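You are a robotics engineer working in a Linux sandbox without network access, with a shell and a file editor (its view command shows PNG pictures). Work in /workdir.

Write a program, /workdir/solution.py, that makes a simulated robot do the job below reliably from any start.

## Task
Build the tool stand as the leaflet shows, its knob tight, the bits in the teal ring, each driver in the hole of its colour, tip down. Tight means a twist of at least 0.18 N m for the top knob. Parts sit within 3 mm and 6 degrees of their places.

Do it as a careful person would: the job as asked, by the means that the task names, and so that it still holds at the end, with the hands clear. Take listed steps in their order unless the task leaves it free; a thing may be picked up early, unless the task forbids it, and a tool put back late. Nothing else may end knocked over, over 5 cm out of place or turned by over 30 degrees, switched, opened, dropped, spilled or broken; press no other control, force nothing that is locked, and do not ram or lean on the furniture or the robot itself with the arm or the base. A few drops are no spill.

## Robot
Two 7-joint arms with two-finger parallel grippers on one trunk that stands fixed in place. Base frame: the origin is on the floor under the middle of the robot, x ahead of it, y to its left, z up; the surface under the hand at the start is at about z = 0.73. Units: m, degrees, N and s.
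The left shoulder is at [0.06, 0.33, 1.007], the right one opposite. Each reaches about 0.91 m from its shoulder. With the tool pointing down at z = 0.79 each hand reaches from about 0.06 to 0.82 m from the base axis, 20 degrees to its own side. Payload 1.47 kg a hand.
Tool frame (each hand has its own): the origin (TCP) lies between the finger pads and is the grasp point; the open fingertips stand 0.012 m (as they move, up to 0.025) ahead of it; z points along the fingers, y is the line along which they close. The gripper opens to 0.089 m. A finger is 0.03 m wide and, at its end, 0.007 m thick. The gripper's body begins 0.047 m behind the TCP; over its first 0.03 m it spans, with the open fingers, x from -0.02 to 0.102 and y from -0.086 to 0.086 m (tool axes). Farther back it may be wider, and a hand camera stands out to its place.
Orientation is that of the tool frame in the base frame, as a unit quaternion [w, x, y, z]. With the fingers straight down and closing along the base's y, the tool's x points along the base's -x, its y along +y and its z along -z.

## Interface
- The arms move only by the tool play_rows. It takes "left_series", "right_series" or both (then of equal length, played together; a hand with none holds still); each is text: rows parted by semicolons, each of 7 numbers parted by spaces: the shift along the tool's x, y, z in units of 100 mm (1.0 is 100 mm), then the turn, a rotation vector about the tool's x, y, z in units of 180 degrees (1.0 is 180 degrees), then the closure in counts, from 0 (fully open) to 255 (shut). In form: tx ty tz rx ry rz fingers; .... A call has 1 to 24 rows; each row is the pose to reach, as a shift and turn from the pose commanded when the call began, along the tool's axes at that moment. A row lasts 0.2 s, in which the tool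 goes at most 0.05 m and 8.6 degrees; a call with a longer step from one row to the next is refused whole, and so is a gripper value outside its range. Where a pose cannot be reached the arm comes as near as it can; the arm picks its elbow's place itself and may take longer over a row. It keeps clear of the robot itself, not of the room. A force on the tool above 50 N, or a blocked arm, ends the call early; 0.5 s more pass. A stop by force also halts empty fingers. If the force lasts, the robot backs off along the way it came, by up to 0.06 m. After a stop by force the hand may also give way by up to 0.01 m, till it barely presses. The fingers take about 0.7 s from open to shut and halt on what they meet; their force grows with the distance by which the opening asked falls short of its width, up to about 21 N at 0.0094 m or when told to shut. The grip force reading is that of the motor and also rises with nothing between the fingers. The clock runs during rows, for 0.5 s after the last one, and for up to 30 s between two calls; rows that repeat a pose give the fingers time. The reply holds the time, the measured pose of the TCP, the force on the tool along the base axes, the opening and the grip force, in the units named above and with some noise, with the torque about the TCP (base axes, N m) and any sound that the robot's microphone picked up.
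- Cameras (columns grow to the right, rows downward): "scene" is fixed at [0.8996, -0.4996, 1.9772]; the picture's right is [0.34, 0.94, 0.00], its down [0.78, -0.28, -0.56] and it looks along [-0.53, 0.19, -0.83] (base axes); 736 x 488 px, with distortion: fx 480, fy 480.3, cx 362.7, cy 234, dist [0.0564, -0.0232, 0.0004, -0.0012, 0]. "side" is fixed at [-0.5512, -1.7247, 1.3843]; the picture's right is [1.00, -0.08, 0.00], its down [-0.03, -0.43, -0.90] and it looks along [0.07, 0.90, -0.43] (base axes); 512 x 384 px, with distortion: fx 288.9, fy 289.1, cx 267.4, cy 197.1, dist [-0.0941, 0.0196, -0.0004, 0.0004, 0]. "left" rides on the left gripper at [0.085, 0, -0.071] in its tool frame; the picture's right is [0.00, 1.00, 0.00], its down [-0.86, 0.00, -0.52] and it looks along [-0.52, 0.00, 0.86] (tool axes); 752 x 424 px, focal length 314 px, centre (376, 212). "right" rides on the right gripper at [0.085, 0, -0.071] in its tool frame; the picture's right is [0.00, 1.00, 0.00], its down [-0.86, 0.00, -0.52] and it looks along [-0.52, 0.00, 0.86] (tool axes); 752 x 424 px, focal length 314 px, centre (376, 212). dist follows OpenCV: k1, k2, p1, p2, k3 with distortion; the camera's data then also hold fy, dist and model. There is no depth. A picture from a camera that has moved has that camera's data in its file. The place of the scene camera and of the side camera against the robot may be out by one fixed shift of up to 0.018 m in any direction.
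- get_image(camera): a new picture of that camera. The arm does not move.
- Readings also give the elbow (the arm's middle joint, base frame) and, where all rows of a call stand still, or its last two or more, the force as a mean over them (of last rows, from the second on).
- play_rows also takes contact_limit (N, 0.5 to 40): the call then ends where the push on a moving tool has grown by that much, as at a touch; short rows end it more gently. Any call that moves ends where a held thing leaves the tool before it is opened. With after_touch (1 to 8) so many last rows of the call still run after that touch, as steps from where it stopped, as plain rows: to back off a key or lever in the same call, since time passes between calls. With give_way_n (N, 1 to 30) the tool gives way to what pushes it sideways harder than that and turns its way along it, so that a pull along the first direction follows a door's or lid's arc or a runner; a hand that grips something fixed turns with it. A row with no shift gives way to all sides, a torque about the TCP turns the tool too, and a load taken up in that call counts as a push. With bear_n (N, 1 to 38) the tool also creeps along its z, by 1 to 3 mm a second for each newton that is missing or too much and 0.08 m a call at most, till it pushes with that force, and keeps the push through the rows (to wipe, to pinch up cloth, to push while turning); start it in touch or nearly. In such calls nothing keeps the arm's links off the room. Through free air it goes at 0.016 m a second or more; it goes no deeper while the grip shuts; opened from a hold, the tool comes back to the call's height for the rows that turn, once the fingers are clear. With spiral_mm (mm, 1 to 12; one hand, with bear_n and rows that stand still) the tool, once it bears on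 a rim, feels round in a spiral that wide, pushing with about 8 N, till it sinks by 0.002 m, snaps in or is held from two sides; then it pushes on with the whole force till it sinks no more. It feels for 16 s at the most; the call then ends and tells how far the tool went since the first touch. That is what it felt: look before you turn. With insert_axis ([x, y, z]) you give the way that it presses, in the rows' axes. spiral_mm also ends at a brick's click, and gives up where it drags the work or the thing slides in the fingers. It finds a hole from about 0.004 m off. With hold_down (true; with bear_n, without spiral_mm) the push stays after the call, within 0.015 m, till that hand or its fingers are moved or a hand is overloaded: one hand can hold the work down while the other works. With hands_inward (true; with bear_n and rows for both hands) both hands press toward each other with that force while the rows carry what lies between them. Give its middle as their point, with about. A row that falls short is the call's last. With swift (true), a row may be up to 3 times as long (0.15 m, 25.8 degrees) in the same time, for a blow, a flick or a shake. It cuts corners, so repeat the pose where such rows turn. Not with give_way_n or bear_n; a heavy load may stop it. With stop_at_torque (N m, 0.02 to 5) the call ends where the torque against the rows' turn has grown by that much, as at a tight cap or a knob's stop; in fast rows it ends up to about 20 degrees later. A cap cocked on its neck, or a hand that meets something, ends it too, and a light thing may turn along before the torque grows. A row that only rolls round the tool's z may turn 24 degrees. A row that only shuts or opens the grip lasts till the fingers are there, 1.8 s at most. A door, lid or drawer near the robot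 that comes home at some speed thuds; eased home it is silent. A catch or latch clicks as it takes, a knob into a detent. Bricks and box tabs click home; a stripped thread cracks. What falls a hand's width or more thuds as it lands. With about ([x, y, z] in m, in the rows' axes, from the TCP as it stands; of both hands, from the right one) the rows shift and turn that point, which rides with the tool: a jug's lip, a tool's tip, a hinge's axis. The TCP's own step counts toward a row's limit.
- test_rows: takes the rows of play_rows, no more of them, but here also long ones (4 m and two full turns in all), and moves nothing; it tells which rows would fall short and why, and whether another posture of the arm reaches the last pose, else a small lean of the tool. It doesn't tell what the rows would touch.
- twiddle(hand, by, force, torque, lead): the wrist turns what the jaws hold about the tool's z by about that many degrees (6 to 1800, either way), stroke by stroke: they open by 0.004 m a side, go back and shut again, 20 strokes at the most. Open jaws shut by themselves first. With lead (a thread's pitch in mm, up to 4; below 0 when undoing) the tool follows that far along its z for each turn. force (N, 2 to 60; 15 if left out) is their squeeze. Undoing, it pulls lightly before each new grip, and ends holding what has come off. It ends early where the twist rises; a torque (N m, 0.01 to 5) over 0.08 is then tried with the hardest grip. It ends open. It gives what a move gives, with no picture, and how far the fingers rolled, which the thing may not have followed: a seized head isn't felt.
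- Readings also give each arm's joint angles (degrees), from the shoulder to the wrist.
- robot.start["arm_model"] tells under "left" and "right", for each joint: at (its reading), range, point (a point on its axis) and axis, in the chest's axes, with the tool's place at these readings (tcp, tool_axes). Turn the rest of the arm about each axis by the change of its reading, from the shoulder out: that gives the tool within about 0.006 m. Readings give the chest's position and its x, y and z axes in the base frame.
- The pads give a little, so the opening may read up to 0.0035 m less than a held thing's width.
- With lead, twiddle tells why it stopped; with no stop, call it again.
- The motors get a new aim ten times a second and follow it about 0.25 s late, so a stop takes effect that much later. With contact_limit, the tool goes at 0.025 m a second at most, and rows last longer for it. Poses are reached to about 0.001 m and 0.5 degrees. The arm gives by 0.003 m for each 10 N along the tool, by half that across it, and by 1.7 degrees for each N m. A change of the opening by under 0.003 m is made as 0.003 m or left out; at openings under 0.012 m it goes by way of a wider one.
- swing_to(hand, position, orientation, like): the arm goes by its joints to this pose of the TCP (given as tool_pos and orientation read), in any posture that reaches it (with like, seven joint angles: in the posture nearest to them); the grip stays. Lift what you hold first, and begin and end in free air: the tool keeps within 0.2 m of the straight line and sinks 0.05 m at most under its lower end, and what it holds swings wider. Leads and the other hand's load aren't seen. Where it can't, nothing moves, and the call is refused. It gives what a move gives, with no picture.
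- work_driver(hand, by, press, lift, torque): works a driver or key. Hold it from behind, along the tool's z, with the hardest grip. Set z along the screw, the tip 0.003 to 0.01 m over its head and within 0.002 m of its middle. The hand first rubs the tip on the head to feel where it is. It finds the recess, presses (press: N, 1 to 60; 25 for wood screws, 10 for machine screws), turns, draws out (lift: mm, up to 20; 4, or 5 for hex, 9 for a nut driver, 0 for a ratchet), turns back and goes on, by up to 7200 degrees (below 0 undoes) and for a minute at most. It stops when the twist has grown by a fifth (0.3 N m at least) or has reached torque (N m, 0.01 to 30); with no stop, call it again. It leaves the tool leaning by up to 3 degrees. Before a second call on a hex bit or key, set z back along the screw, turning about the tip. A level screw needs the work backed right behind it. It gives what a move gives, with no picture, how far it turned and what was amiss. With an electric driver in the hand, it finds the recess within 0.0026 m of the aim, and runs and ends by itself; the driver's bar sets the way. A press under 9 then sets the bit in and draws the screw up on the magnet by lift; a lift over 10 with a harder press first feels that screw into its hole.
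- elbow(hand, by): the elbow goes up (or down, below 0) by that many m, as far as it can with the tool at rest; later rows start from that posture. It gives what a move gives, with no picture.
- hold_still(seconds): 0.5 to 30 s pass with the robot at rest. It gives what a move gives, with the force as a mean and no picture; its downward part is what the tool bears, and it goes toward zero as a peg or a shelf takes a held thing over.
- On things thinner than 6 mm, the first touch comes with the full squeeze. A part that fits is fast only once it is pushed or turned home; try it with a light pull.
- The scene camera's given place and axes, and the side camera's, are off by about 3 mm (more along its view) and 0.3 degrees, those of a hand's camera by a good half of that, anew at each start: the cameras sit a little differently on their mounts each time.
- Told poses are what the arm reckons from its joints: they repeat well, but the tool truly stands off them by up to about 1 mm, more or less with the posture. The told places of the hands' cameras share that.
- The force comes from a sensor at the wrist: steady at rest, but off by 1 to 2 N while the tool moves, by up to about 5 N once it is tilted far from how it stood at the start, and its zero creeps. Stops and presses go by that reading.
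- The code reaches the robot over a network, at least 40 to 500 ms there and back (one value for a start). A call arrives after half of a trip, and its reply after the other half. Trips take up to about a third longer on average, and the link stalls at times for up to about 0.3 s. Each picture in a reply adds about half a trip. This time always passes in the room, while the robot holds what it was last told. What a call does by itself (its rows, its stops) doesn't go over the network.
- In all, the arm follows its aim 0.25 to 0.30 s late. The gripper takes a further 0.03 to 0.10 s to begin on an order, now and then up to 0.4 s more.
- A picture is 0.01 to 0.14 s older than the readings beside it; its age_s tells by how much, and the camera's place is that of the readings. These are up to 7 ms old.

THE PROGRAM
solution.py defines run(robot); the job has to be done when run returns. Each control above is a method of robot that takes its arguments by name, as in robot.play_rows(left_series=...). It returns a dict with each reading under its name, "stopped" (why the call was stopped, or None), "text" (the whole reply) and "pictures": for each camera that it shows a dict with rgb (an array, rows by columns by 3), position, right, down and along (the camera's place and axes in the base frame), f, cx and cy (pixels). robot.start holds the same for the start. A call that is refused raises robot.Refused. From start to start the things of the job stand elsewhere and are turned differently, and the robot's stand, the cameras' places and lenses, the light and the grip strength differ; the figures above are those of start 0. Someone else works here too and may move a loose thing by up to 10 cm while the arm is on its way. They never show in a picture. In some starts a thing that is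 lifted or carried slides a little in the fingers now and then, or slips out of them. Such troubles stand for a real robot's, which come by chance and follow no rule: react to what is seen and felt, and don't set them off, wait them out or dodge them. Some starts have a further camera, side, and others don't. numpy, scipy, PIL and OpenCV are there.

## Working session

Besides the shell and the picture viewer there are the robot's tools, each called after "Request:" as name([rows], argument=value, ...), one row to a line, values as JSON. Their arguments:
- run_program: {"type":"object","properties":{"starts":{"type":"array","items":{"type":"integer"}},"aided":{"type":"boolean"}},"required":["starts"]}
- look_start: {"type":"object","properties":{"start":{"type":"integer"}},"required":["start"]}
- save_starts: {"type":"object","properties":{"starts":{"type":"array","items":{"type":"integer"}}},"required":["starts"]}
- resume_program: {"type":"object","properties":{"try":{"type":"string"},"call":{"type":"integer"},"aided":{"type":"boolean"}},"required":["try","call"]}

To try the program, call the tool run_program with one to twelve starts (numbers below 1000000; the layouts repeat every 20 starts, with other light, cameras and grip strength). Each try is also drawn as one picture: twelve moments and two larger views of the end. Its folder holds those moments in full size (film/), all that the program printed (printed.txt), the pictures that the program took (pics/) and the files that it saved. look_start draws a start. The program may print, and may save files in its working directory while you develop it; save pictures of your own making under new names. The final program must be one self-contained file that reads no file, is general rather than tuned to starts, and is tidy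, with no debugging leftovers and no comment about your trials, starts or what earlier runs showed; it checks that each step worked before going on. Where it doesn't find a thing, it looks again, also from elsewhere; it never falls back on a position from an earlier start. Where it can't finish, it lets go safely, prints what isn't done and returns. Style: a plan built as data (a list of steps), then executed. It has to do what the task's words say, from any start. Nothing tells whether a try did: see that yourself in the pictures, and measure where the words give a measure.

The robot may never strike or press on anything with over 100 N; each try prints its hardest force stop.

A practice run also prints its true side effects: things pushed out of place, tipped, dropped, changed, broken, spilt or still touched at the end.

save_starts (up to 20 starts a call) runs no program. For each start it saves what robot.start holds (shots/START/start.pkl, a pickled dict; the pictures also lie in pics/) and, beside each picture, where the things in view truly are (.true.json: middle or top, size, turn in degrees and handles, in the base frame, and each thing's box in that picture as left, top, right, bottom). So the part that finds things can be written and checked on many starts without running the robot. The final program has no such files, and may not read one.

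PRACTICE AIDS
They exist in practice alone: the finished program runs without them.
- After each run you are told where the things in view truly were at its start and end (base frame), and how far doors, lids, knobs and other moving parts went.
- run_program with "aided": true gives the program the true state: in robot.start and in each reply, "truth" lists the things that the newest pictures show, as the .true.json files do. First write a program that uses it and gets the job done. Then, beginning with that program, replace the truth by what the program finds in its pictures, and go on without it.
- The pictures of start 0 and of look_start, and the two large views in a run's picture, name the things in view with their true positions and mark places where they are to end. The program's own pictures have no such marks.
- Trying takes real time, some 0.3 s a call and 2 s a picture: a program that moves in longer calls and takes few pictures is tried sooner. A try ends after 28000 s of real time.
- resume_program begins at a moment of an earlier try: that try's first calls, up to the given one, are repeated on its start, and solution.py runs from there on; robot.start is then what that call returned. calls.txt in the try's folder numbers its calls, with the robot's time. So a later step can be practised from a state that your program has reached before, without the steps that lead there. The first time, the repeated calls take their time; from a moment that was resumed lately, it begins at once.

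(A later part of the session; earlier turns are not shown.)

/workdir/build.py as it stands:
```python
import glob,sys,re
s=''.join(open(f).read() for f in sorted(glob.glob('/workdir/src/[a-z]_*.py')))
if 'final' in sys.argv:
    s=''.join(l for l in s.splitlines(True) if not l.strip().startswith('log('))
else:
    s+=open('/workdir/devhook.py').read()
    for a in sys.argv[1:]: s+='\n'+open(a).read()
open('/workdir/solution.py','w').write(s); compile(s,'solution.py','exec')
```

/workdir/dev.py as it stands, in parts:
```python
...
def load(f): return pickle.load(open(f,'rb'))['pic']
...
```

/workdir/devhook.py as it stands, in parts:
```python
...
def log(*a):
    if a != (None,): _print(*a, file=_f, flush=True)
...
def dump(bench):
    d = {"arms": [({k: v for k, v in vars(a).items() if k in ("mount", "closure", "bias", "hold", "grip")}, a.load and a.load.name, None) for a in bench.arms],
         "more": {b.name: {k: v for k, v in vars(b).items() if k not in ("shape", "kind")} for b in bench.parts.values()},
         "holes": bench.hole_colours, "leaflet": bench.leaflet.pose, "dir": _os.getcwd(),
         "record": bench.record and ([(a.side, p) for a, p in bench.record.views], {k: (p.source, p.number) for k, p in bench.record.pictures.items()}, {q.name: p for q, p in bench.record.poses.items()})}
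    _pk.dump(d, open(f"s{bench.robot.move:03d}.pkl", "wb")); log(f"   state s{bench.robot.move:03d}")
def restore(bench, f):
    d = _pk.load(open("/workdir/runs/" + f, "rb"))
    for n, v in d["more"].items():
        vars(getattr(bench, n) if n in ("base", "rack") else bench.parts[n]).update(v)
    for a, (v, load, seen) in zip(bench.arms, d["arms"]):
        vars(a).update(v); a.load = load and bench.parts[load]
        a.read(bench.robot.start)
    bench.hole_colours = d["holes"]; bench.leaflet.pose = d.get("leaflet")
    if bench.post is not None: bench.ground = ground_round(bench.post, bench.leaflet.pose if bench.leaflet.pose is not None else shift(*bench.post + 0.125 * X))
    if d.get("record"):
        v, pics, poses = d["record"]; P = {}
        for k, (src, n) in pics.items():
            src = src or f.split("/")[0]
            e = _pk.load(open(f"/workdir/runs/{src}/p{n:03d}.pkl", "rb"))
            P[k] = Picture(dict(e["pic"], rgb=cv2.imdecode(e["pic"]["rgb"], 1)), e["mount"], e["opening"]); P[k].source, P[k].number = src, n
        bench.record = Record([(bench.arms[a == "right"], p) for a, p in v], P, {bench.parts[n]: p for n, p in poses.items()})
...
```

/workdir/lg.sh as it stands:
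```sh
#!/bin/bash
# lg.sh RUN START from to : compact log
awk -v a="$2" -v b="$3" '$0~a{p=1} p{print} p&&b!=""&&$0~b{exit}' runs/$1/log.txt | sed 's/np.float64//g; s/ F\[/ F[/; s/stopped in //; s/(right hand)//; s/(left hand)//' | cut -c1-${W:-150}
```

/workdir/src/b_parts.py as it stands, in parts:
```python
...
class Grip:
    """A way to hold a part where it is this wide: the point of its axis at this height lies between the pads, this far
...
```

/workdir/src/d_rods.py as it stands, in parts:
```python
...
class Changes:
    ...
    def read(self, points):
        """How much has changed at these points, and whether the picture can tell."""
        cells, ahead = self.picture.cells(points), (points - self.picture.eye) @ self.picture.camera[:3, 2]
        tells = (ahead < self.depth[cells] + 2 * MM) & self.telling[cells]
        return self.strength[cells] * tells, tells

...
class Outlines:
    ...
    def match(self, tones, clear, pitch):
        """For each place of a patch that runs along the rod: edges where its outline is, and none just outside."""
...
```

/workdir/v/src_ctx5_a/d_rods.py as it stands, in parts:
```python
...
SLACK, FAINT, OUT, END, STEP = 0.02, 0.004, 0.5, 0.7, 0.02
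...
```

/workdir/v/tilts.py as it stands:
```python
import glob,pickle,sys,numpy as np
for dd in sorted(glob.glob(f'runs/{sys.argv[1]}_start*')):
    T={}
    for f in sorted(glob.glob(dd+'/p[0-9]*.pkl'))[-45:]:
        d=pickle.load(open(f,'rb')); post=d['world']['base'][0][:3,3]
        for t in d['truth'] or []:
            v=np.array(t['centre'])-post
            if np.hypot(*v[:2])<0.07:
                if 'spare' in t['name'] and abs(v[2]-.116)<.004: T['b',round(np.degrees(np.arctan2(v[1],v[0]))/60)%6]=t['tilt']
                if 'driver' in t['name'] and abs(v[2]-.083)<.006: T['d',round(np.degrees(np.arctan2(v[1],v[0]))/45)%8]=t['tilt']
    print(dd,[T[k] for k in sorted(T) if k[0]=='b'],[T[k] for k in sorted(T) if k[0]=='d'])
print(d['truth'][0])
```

Request:
run_program(starts=[10,11,13,14], aided=true)

```text
start 10: the program ran to its end; ended at 85 s after 38 calls; force stops 0; side effects: none; picture: runs/021_start10/film.png
truly, at the start (base frame, m): well disc middle [0.284, 0.367, 0.744], turned 88.0 degrees; colour disc middle [0.478, 0.273, 0.741], turned -177.0 degrees; bit ring middle [0.298, 0.033, 0.741], turned -166.0 degrees; precision driver middle [0.514, -0.077, 0.795], turned -90.0 degrees; precision driver middle [0.476, -0.113, 0.795], turned -90.0 degrees; precision driver middle [0.514, -0.149, 0.795], turned -90.0 degrees; precision driver middle [0.476, -0.041, 0.795], turned -90.0 degrees; precision driver middle [0.476, -0.149, 0.795], turned -90.0 degrees; precision driver middle [0.514, -0.113, 0.795], turned -90.0 degrees; precision driver middle [0.476, -0.077, 0.795], turned -90.0 degrees; precision driver middle [0.514, -0.041, 0.795], turned -90.0 degrees; spare bit middle [0.398, -0.032, 0.748], turned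 -90.0 degrees; spare bit middle [0.398, -0.057, 0.748], turned -90.0 degrees; spare bit middle [0.398, -0.082, 0.748], turned -90.0 degrees; spare bit middle [0.398, -0.107, 0.748], turned -90.0 degrees; spare bit middle [0.398, -0.132, 0.748], turned -90.0 degrees
truly, at the end (base frame, m): well disc middle [0.44, 0.11, 0.762], turned -89.0 degrees; colour disc middle [0.478, 0.273, 0.741], turned -177.0 degrees; bit ring middle [0.298, 0.033, 0.741], turned -166.0 degrees; precision driver middle [0.514, -0.077, 0.795], turned -90.0 degrees; precision driver middle [0.476, -0.113, 0.795], turned -90.0 degrees; precision driver middle [0.514, -0.149, 0.795], turned -90.0 degrees; precision driver middle [0.476, -0.041, 0.795], turned -90.0 degrees; precision driver middle [0.476, -0.149, 0.795], turned -90.0 degrees; precision driver middle [0.514, -0.113, 0.795], turned -90.0 degrees; precision driver middle [0.476, -0.077, 0.795], turned -90.0 degrees; precision driver middle [0.514, -0.041, 0.795], turned -90.0 degrees; spare bit middle [0.398, -0.032, 0.748], turned -90.0 degrees; top knob middle [0.237, -0.119, 0.741], turned 27.0 degrees; stand foot middle [0.44, 0.11, 0.794], turned -90.0 degrees; stand leaflet middle [0.716, 0.109, 0.863], turned -95.0 degrees; vibration motor middle [0.29, -0.36, 0.743], turned -90.0 degrees
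eback (most recent call last):
  File "solution.py", line 2379, in run
    _run(_Rec(robot))
    ~~~~^^^^^^^^^^^^^
  File "solution.py", line 2274, in run
    if attempt(bench, step):
       ~~~~~~~^^^^^^^^^^^^^
  File "solution.py", line 2258, in attempt
    log(dump(bench))
        ~~~~^^^^^^^
  File "solution.py", line 2345, in dump
    _pk.dump(d, open(f"s{bench.robot.move:03d}.pkl", "wb")); log(f"   state s{bench.robot.move:03d}")
    ~~~~~~~~^^^^^^^^^^^^^^^^^^^^^^^^^^^^^^^^^^^^^^^^^^^^^^^
_pickle.PicklingError: Can't pickle <class '<run_path>.Grip'>: import of module '<run_path>' failed

start 11: the program ran to its end; ended at 92 s after 43 calls; force stops 0; side effects: none; picture: runs/021_start11/film.png
truly, at the start (base frame, m): well disc middle [0.293, 0.269, 0.744], turned -112.0 degrees; spacer tube middle [0.289, 0.052, 0.745], turned -2.0 degrees; colour disc middle [0.5, 0.271, 0.741], turned -107.0 degrees; bit ring middle [0.326, -0.038, 0.741], turned -20.0 degrees; precision driver middle [0.514, -0.077, 0.795], turned -90.0 degrees; precision driver middle [0.476, -0.113, 0.795], turned -90.0 degrees; precision driver middle [0.514, -0.149, 0.795], turned -90.0 degrees; precision driver middle [0.476, -0.041, 0.795], turned -90.0 degrees; precision driver middle [0.476, -0.149, 0.795], turned -90.0 degrees; precision driver middle [0.514, -0.113, 0.795], turned -90.0 degrees; precision driver middle [0.476, -0.077, 0.795], turned -90.0 degrees; precision driver middle [0.514, -0.041, 0.795], turned -90.0 degrees; spare bit middle [0.398, -0.032, 0.748], turned -90.0 degrees; spare bit middle [0.398, -0.057, 0.748], turned -90.0 degrees; spare bit middle [0.398, -0.082, 0.748], turned -90.0 degrees; spare bit middle [0.398,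 -0.107, 0.748], turned -90.0 degrees
truly, at the end (base frame, m): well disc middle [0.44, 0.11, 0.762], turned -89.0 degrees; spacer tube middle [0.289, 0.052, 0.745], turned -2.0 degrees; colour disc middle [0.5, 0.271, 0.741], turned -107.0 degrees; bit ring middle [0.326, -0.038, 0.741], turned -20.0 degrees; precision driver middle [0.514, -0.077, 0.795], turned -90.0 degrees; precision driver middle [0.476, -0.113, 0.795], turned -90.0 degrees; precision driver middle [0.514, -0.149, 0.795], turned -90.0 degrees; precision driver middle [0.476, -0.041, 0.795], turned -90.0 degrees; precision driver middle [0.476, -0.149, 0.795], turned -90.0 degrees; precision driver middle [0.514, -0.113, 0.795], turned -90.0 degrees; precision driver middle [0.476, -0.077, 0.795], turned -90.0 degrees; precision driver middle [0.514, -0.041, 0.795], turned -90.0 degrees; spare bit middle [0.398, -0.032, 0.748], turned -90.0 degrees; spare bit middle [0.398, -0.057, 0.748], turned -90.0 degrees; spare bit middle [0.398, -0.082, 0.748], turned -90.0 degrees; spare bit middle [0.398, -0.107, 0.748], turned -90.0 degrees
eback (most recent call last):
  File "solution.py", line 2379, in run
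    _run(_Rec(robot))
    ~~~~^^^^^^^^^^^^^
  File "solution.py", line 2274, in run
    if attempt(bench, step):
       ~~~~~~~^^^^^^^^^^^^^
  File "solution.py", line 2258, in attempt
    log(dump(bench))
        ~~~~^^^^^^^
  File "solution.py", line 2345, in dump
    _pk.dump(d, open(f"s{bench.robot.move:03d}.pkl", "wb")); log(f"   state s{bench.robot.move:03d}")
    ~~~~~~~~^^^^^^^^^^^^^^^^^^^^^^^^^^^^^^^^^^^^^^^^^^^^^^^
_pickle.PicklingError: Can't pickle <class '<run_path>.Grip'>: import of module '<run_path>' failed

start 13: the program ran to its end; ended at 111 s after 42 calls; force stops 0; side effects: none; picture: runs/021_start13/film.png
truly, at the start (base frame, m): well disc middle [0.381, 0.133, 0.744], turned 69.0 degrees; spacer tube middle [0.349, -0.131, 0.745], turned -38.0 degrees; colour disc middle [0.577, 0.203, 0.741], turned -22.0 degrees; bit ring middle [0.392, -0.243, 0.741], turned -167.0 degrees; precision driver middle [0.614, -0.177, 0.795], turned -90.0 degrees; precision driver middle [0.576, -0.213, 0.795], turned -90.0 degrees; precision driver middle [0.614, -0.249, 0.795], turned -90.0 degrees; precision driver middle [0.576, -0.141, 0.795], turned -90.0 degrees; precision driver middle [0.576, -0.249, 0.795], turned -90.0 degrees; precision driver middle [0.614, -0.213, 0.795], turned -90.0 degrees; precision driver middle [0.576, -0.177, 0.795], turned -90.0 degrees; precision driver middle [0.614, -0.141, 0.795], turned -90.0 degrees; spare bit middle [0.498, -0.132, 0.748], turned -90.0 degrees; spare bit middle [0.498, -0.157, 0.748], turned -90.0 degrees; spare bit middle [0.498, -0.182, 0.748], turned -90.0 degrees; spare bit middle [0.498, -0.207, 0.748], turned -90.0 degrees
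truly, at the end (base frame, m): well disc middle [0.54, 0.01, 0.762], turned -90.0 degrees; spacer tube middle [0.349, -0.131, 0.745], turned -38.0 degrees; colour disc middle [0.577, 0.203, 0.741], turned -22.0 degrees; bit ring middle [0.392, -0.243, 0.741], turned -167.0 degrees; precision driver middle [0.614, -0.177, 0.795], turned -90.0 degrees; precision driver middle [0.576, -0.213, 0.795], turned -90.0 degrees; precision driver middle [0.614, -0.249, 0.795], turned -90.0 degrees; precision driver middle [0.576, -0.141, 0.795], turned -90.0 degrees; precision driver middle [0.576, -0.249, 0.795], turned -90.0 degrees; precision driver middle [0.614, -0.213, 0.795], turned -90.0 degrees; precision driver middle [0.576, -0.177, 0.795], turned -90.0 degrees; precision driver middle [0.614, -0.141, 0.795], turned -90.0 degrees; spare bit middle [0.498, -0.132, 0.748], turned -90.0 degrees; spare bit middle [0.498, -0.157, 0.748], turned -90.0 degrees; spare bit middle [0.498, -0.182, 0.748], turned -90.0 degrees; spare bit middle [0.498, -0.207, 0.748], turned -90.0 degrees
eback (most recent call last):
  File "solution.py", line 2379, in run
    _run(_Rec(robot))
    ~~~~^^^^^^^^^^^^^
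  File "solution.py", line 2274, in run
    if attempt(bench, step):
       ~~~~~~~^^^^^^^^^^^^^
  File "solution.py", line 2258, in attempt
    log(dump(bench))
        ~~~~^^^^^^^
  File "solution.py", line 2345, in dump
    _pk.dump(d, open(f"s{bench.robot.move:03d}.pkl", "wb")); log(f"   state s{bench.robot.move:03d}")
    ~~~~~~~~^^^^^^^^^^^^^^^^^^^^^^^^^^^^^^^^^^^^^^^^^^^^^^^
_pickle.PicklingError: Can't pickle <class '<run_path>.Grip'>: import of module '<run_path>' failed

start 14: the program ran to its end; ended at 90 s after 42 calls; force stops 0; side effects: none; picture: runs/021_start14/film.png
truly, at the start (base frame, m): well disc middle [0.284, 0.221, 0.744], turned -95.0 degrees; spacer tube middle [0.327, -0.264, 0.745], turned 160.0 degrees; colour disc middle [0.481, 0.262, 0.741], turned -83.0 degrees; bit ring middle [0.303, -0.085, 0.741], turned 113.0 degrees; precision driver middle [0.514, -0.177, 0.795], turned -90.0 degrees; precision driver middle [0.476, -0.213, 0.795], turned -90.0 degrees; precision driver middle [0.514, -0.249, 0.795], turned -90.0 degrees; precision driver middle [0.476, -0.141, 0.795], turned -90.0 degrees; precision driver middle [0.476, -0.249, 0.795], turned -90.0 degrees; precision driver middle [0.514, -0.213, 0.795], turned -90.0 degrees; precision driver middle [0.476, -0.177, 0.795], turned -90.0 degrees; precision driver middle [0.514, -0.141, 0.795], turned -90.0 degrees; spare bit middle [0.398, -0.132, 0.748], turned -90.0 degrees; spare bit middle [0.398, -0.157, 0.748], turned -90.0 degrees; spare bit middle [0.398, -0.182, 0.748], turned -90.0 degrees; spare bit middle [0.398, -0.207, 0.748], turned -90.0 degrees
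truly, at the end (base frame, m): well disc middle [0.44, 0.01, 0.762], turned -90.0 degrees; spacer tube middle [0.327, -0.264, 0.745], turned 160.0 degrees; colour disc middle [0.481, 0.262, 0.741], turned -83.0 degrees; bit ring middle [0.303, -0.085, 0.741], turned 113.0 degrees; precision driver middle [0.514, -0.177, 0.795], turned -90.0 degrees; precision driver middle [0.476, -0.213, 0.795], turned -90.0 degrees; precision driver middle [0.514, -0.249, 0.795], turned -90.0 degrees; precision driver middle [0.476, -0.141, 0.795], turned -90.0 degrees; precision driver middle [0.476, -0.249, 0.795], turned -90.0 degrees; precision driver middle [0.514, -0.213, 0.795], turned -90.0 degrees; precision driver middle [0.476, -0.177, 0.795], turned -90.0 degrees; precision driver middle [0.514, -0.141, 0.795], turned -90.0 degrees; spare bit middle [0.398, -0.232, 0.748], turned -90.0 degrees; spare bit middle [0.398, -0.257, 0.748], turned -90.0 degrees; top knob middle [0.545, -0.034, 0.741], turned -82.0 degrees; stand foot middle [0.44, 0.01, 0.794], turned -90.0 degrees
eback (most recent call last):
  File "solution.py", line 2379, in run
    _run(_Rec(robot))
    ~~~~^^^^^^^^^^^^^
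  File "solution.py", line 2274, in run
    if attempt(bench, step):
       ~~~~~~~^^^^^^^^^^^^^
  File "solution.py", line 2258, in attempt
    log(dump(bench))
        ~~~~^^^^^^^
  File "solution.py", line 2345, in dump
    _pk.dump(d, open(f"s{bench.robot.move:03d}.pkl", "wb")); log(f"   state s{bench.robot.move:03d}")
    ~~~~~~~~^^^^^^^^^^^^^^^^^^^^^^^^^^^^^^^^^^^^^^^^^^^^^^^
_pickle.PicklingError: Can't pickle <class '<run_path>.Grip'>: import of module '<run_path>' failed
```

```bash
cd /workdir && python3 - <<'EOF'
p='/workdir/devhook.py'; s=open(p).read()
s=s.replace('if k in ("mount", "closure", "bias", "hold", "grip")}, a.load and a.load.name, None)','if k in ("mount", "closure", "bias", "hold")}, a.load and a.load.name, a.grip and vars(a.grip))')
s=s.replace("vars(a).update(v); a.load = load and bench.parts[load]","vars(a).update(v); a.load = load and bench.parts[load]; a.grip = seen and Grip(**seen)")
open(p,'w').write(s)
EOF
rm -rf runs/021_* runs/00[2-9]_* runs/01[01]_*; python3 build.py; df -h . | tail -1
```

```text
/dev/vda        252G  3.3G   78G   5% /
```

Request:
run_program(starts=[10], aided=true)

```text
start 10: the program ran to its end; ended at 957 s after 402 calls; force stops 0; side effects: none; picture: runs/022_start10/film.png
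truly, at the start (base frame, m): well disc middle [0.284, 0.367, 0.744], turned 88.0 degrees; colour disc middle [0.478, 0.273, 0.741], turned -177.0 degrees; bit ring middle [0.298, 0.033, 0.741], turned -166.0 degrees; precision driver middle [0.514, -0.077, 0.795], turned -90.0 degrees; precision driver middle [0.476, -0.113, 0.795], turned -90.0 degrees; precision driver middle [0.514, -0.149, 0.795], turned -90.0 degrees; precision driver middle [0.476, -0.041, 0.795], turned -90.0 degrees; precision driver middle [0.476, -0.149, 0.795], turned -90.0 degrees; precision driver middle [0.514, -0.113, 0.795], turned -90.0 degrees; precision driver middle [0.476, -0.077, 0.795], turned -90.0 degrees; precision driver middle [0.514, -0.041, 0.795], turned -90.0 degrees; spare bit middle [0.398, -0.032, 0.748], turned -90.0 degrees; spare bit middle [0.398, -0.057, 0.748], turned -90.0 degrees; spare bit middle [0.398, -0.082, 0.748], turned -90.0 degrees; spare bit middle [0.398, -0.107, 0.748], turned -90.0 degrees; spare bit middle [0.398, -0.132, 0.748], turned -90.0 degrees
truly, at the end (base frame, m): well disc middle [0.44, 0.11, 0.762], turned -89.0 degrees; colour disc middle [0.44, 0.11, 0.817], turned -90.0 degrees; bit ring middle [0.44, 0.11, 0.839], turned -90.0 degrees; precision driver middle [0.387, 0.11, 0.813], turned -108.0 degrees; precision driver middle [0.402, 0.072, 0.813], turned -40.0 degrees; precision driver middle [0.441, 0.056, 0.813], turned -100.0 degrees; precision driver middle [0.478, 0.073, 0.813], turned 71.0 degrees; precision driver middle [0.492, 0.111, 0.813], turned -49.0 degrees; precision driver middle [0.476, 0.148, 0.813], turned -100.0 degrees; precision driver middle [0.439, 0.162, 0.813], turned -93.0 degrees; precision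 driver middle [0.403, 0.147, 0.813], turned -140.0 degrees; spare bit middle [0.425, 0.137, 0.846], turned -60.0 degrees; spare bit middle [0.455, 0.082, 0.846], turned 50.0 degrees; spare bit middle [0.425, 0.083, 0.846], turned -30.0 degrees; top knob middle [0.44, 0.11, 0.861], turned 135.0 degrees; vibration motor middle [0.29, -0.36, 0.743], turned -90.0 degrees
```

```bash
cd /workdir && cat > sm.sh <<'EOF'
#!/bin/bash
# summary of a run: mishaps, finder lines, timing
for d in runs/$1*; do echo "## $d $(grep -E '^real' $d/log.txt)"
awk '/^==/{step=$0; sub(/== /,"",step)} / pic /{ if (match($0,/TRUE \[.*/)) t=substr($0,RSTART)} /left the tool/&&/#/&&!/PRINT/{print "SLIP", step, $1,$3,$5,$6,$7, substr($0,index($0,"stopped in"),18)} /^(DROP|suspect|PRINT|spiral|twist)/{print} /^found/{print $0, t; t=""} /Error|Traceback/{print} /^INSPECT/{i=1;s="";next} i&&/^    (bit|driver)/{s=s" "$3"/"$4} END{print "INSPECT" s}' $d/log.txt | sed 's/np.float64//g; s/PRINT [^:]*:/!!/; s/  */ /g; s/; the commanded.*//; s/stopped on its way.*/slip/' | cut -c1-${W:-150}; done
EOF
chmod +x sm.sh; ./sm.sh 022; grep -E "^  fit \['base" runs/022_start10/log.txt | awk '{printf "%s ", $(NF-1)}'; echo;  grep -E "^  fit \['(well|spacer|colour|teal|knob)" runs/022_start10/log.txt | awk '{printf "%s%s ", substr($2,3,3), $(NF-1)}'; python3 v/tilts.py 022 | head -1
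```

```text
## runs/022_start10 real 726 cpu 150
spiral [-0.3 0.3 0.9] [ 0.05 -0.01 -0.04]
twist None
twist None
twist the twist at the wrist rose to the torque asked for
INSPECT 0.62/8 0.5/6 0.6/6 0.61/0 0.77/0 0.44/6 0.68/0 0.7/0 0.51/0 0.74/0 0.67/0 0.63/0 0.63/0 0.73/0
0.66 0.69 0.73 0.75 0.81 0.83 0.72 0.74 0.77 0.78 0.75 0.77 0.76 0.73 0.79 0.8 0.81 0.69 0.73 0.75 0.78 0.68 0.75 0.77 0.74 0.64 
wel0.74 wel0.77 spa0.93 spa0.98 col0.77 col0.73 tea0.86 tea0.85 kno0.73 tea0.72 tea0.68 tea0.68 tea0.82 tea0.83 tea0.78 col0.88 col0.86 col0.86 col0.8 col0.74 col0.78 col0.89 col0.82 runs/022_start10 [0, 0, 0, 0, 0, 0] [2, 1, 1, 1, 3, 1, 1, 2]
```

```bash
cd /workdir; grep -B7 -A4 "^spiral" runs/022_start10/log.txt | cut -c1-170; grep -B1 "^twist" runs/022_start10/log.txt | cut -c1-330; ls -l --time-style=full-iso runs/022_start10/p006.pkl runs/022_start10/log.txt
```

```text
   #33 t67 play24 l [0.4275, 0.1106, 0.8788] o0.0315 F[-0.5, -0.1, -1.7] J[19, -10, 14, 151, -36, 20, -113] stopped in row 13 (left hand): CONTACT
lower True [-0.51  0.06 90.29] [-0.5 -0.1 -1.7] [0.05 0.09 0.02]
   #34 t69 play24 l [0.4271, 0.1108, 0.8751] o0.0315 F[-0.6, 0.8, -0.9] J[19, -10, 14, 151, -38, 20, -111] stopped in row 4 (left hand): CONTACT
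lower on [-0.91  0.26 86.59] [-0.6  0.8 -0.9] [ 0.06 -0.01 -0.02]
   #35 t70 play24 l [0.4271, 0.1108, 0.8749] o0.0315 F[-0.7, 0.6, -0.7] J[19, -10, 14, 151, -38, 20, -111] stopped in row 3 (left hand): CONTACT
lower on [-0.91  0.26 86.39] [-0.7  0.6 -0.7] [ 0.06 -0.06 -0.02]
   #36 t80 play2 l [0.4243, 0.1116, 0.8109] o0.0315 F[-0.3, 0.3, 0.9] J[11, 2, 17, 149, -79, 13, -75]  the left tool went since the first touch: [-0.0028, 0.0011, -0.0638
spiral [-0.3  0.3  0.9] [ 0.05 -0.01 -0.04]
   #37 t83 play15 l [0.4243, 0.1108, 0.7907] o0.0315 F[-0.3, -0.4, 0.3] J[12, 7, 17, 147, -89, 15, -65] stopped in row 13 (left hand): CONTACT
lower on [-3.71  0.26  2.19] [-0.3 -0.4  0.3] [-0.01  0.04  0.03]
   #38 t84 play10 l [0.4241, 0.1111, 0.7907] o0.0315 F[-0.2, -0.5, 0.8] J[12, 7, 17, 147, -88, 14, -66] stopped in row 4 (left hand): CONTACT
lower on [-3.91  0.56  2.19] [-0.2 -0.5  0.8] [0.   0.02 0.  ]
   #115 t266 twid1 l [0.4396, 0.1108, 0.8849] o0.0408 F[0.2, 0.1, 0.0] J[15, 0, 15, 132, 1, 47, -150]  fingers rolled: 900.0 strokes: 6
twist None
   #116 t327 twid1 l [0.4394, 0.1108, 0.8822] o0.0405 F[0.2, -0.1, 0.0] J[15, 0, 15, 132, 1, 47, -151]  fingers rolled: 900.0 strokes: 6
twist None
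   #117 t362 twid1 l [0.4398, 0.1104, 0.8805] o0.0405 F[0.4, 0.2, 0.0] J[15, 0, 14, 132, 1, 47, -28] the twist at the wrist rose to the torque asked for fingers rolled: 284.0 strokes: 4
twist the twist at the wrist rose to the torque asked for
-rw-r--r-- 1 agent agent  40632 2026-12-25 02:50:52.764459275 +0000 runs/022_start10/log.txt
-rw-r--r-- 1 agent agent 410746 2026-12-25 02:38:51.030904615 +0000 runs/022_start10/p006.pkl
```

```bash
cd /workdir && W=200 ./lg.sh 022_start10 "== put the well" "#33"; for d in runs/018_start*; do grep -A40 "== put the well" $d/log.txt | grep -E "^(lower|spiral|==)" | cut -c1-40 | tr '\n' ';' | sed 's/== put the well disc on the post;//; s/== put the sp.*//'; echo; done
```

```text
== put the well disc on the post
   state s015
option 9.0 True left 0 Grip(width=32, height=(18.036852745962975), tilt=-27, offset=0, depth=0, cost=2.7, roll=0) [-0.   -0.01 24.  ]
   #19 t42 play8 l [0.4163, 0.118, 0.9049] o0.0888 F[0.1, -0.3, 0.5] J[21, -6, 9, 134, 1, 52, -165] 
   #20 pic left 
   #21 t44 play9 l [0.4215, 0.0925, 0.9048] o0.0888 F[0.0, -0.7, 0.2] J[20, -3, 13, 131, 1, 52, -107] 
   #22 pic left 
  fit ['base'] [-2.7  0.2  0.8  0.  -0.   0.6] 0.66 614
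   #23 t51 play20 l [0.2948, 0.3648, 0.8176] o0.0501 F[-0.1, -0.3, 0.4] J[-9, -7, 3, 151, -3, 63, -5] 
   #24 pic left 
  fit ['well disc'] [-0.9  0.3  0.2 -0.   0.   0.1] 0.74 322
   #25 t54 play13 l [0.2942, 0.3665, 0.7705] o0.0501 F[0.3, -0.2, -0.3] J[-9, 2, 3, 152, -4, 53, -4] 
   #26 t56 play2 l [0.2943, 0.3661, 0.7706] o0.0315 F[-0.5, 0.2, 0.3] J[-9, 1, 3, 153, -5, 52, -4] 
gripped 0.0315 [-0.5  0.2  0.3]
back out [0. 0. 4.]
   #27 t57 play3 l [0.294, 0.3664, 0.7907] o0.0315 F[-0.5, -0.2, -1.3] J[-9, -3, 3, 152, -4, 57, -5] 
   #28 pic left TRUE-held(tool) [ 1.7 -0.1 -0.6] tilt 0 mine 0 dyaw -0
  fit [''] [-0.1 -0.1  0.1 -0.4 -0.4 -0. ] 0.74 244
   #30 t63 play24 l [0.4297, 0.1106, 0.9101] o0.0315 F[-0.4, -0.3, -1.7] J[22, -15, 12, 150, -29, 25, -119] 
   #31 t64 play1 l [0.4279, 0.111, 0.9103] o0.0315 F[-0.1, -0.4, -1.8] J[23, -15, 12, 150, -29, 26, -120] 
   #32 pic left TRUE-held(tool) [-2.3 -0.6  4.1] tilt 3 mine 1 dyaw -1
  fit [''] [-2.5  0.   4.2 -0.1  1.6 -0.5] 0.49 251
   #33 t67 play24 l [0.4275, 0.1106, 0.8788] o0.0315 F[-0.5, -0.1, -1.7] J[19, -10, 14, 151, -36, 20, -113] row 13 : CONTACT
lower True [ 0.89 -0.27  0.46] [ 2.3 -0.;
lower True [-0.4  -0.23 78.12] [-1.6 -0.;lower on [-0.2  -0.03 67.62] [-2.5 -0.1 ;lower on [-0.5  -0.13 60.22] [-2.9  0.1 ;lower on [-0.5  -0.23 53.72] [-2.9  0.1 ;lower on [-0.4  -0.33 38.82] [-2.9  0.1 ;lower on [-0.4  -0.23 22.42] [-2.7  0.1 ;lower on [-0.4  -0.13  0.82] [-2.1 -1.6 ;
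lower True [ 0.15  0.97 70.01] [ 0.   0.;lower on [ 0.15  0.27 47.31] [-0.8  0.3 ;lower on [0.15 0.27 0.71] [-0.3  0.4 -0.;
lower True [-0.48 -0.24  1.02] [-1.9 -2.;
lower True [-0.04  0.01  0.82] [0.  0.  ;
lower True [-0.35 -0.5  59.68] [ 0.9 -3.;lower on [-0.05 -0.5   0.58] [-0.2 -3.1 ;
lower True [ 0.16  0.04 45.22] [-0.3  0.;lower on [0.06 0.24 5.62] [ 0.3  0.4 -2.;lower on [0.16 0.14 0.42] [-0.6  0.8 -0.;
lower True [-0.31  0.23  7.18] [-1.   1.;lower on [-0.21 -0.07  0.88] [ 0.2  0.  ;
```

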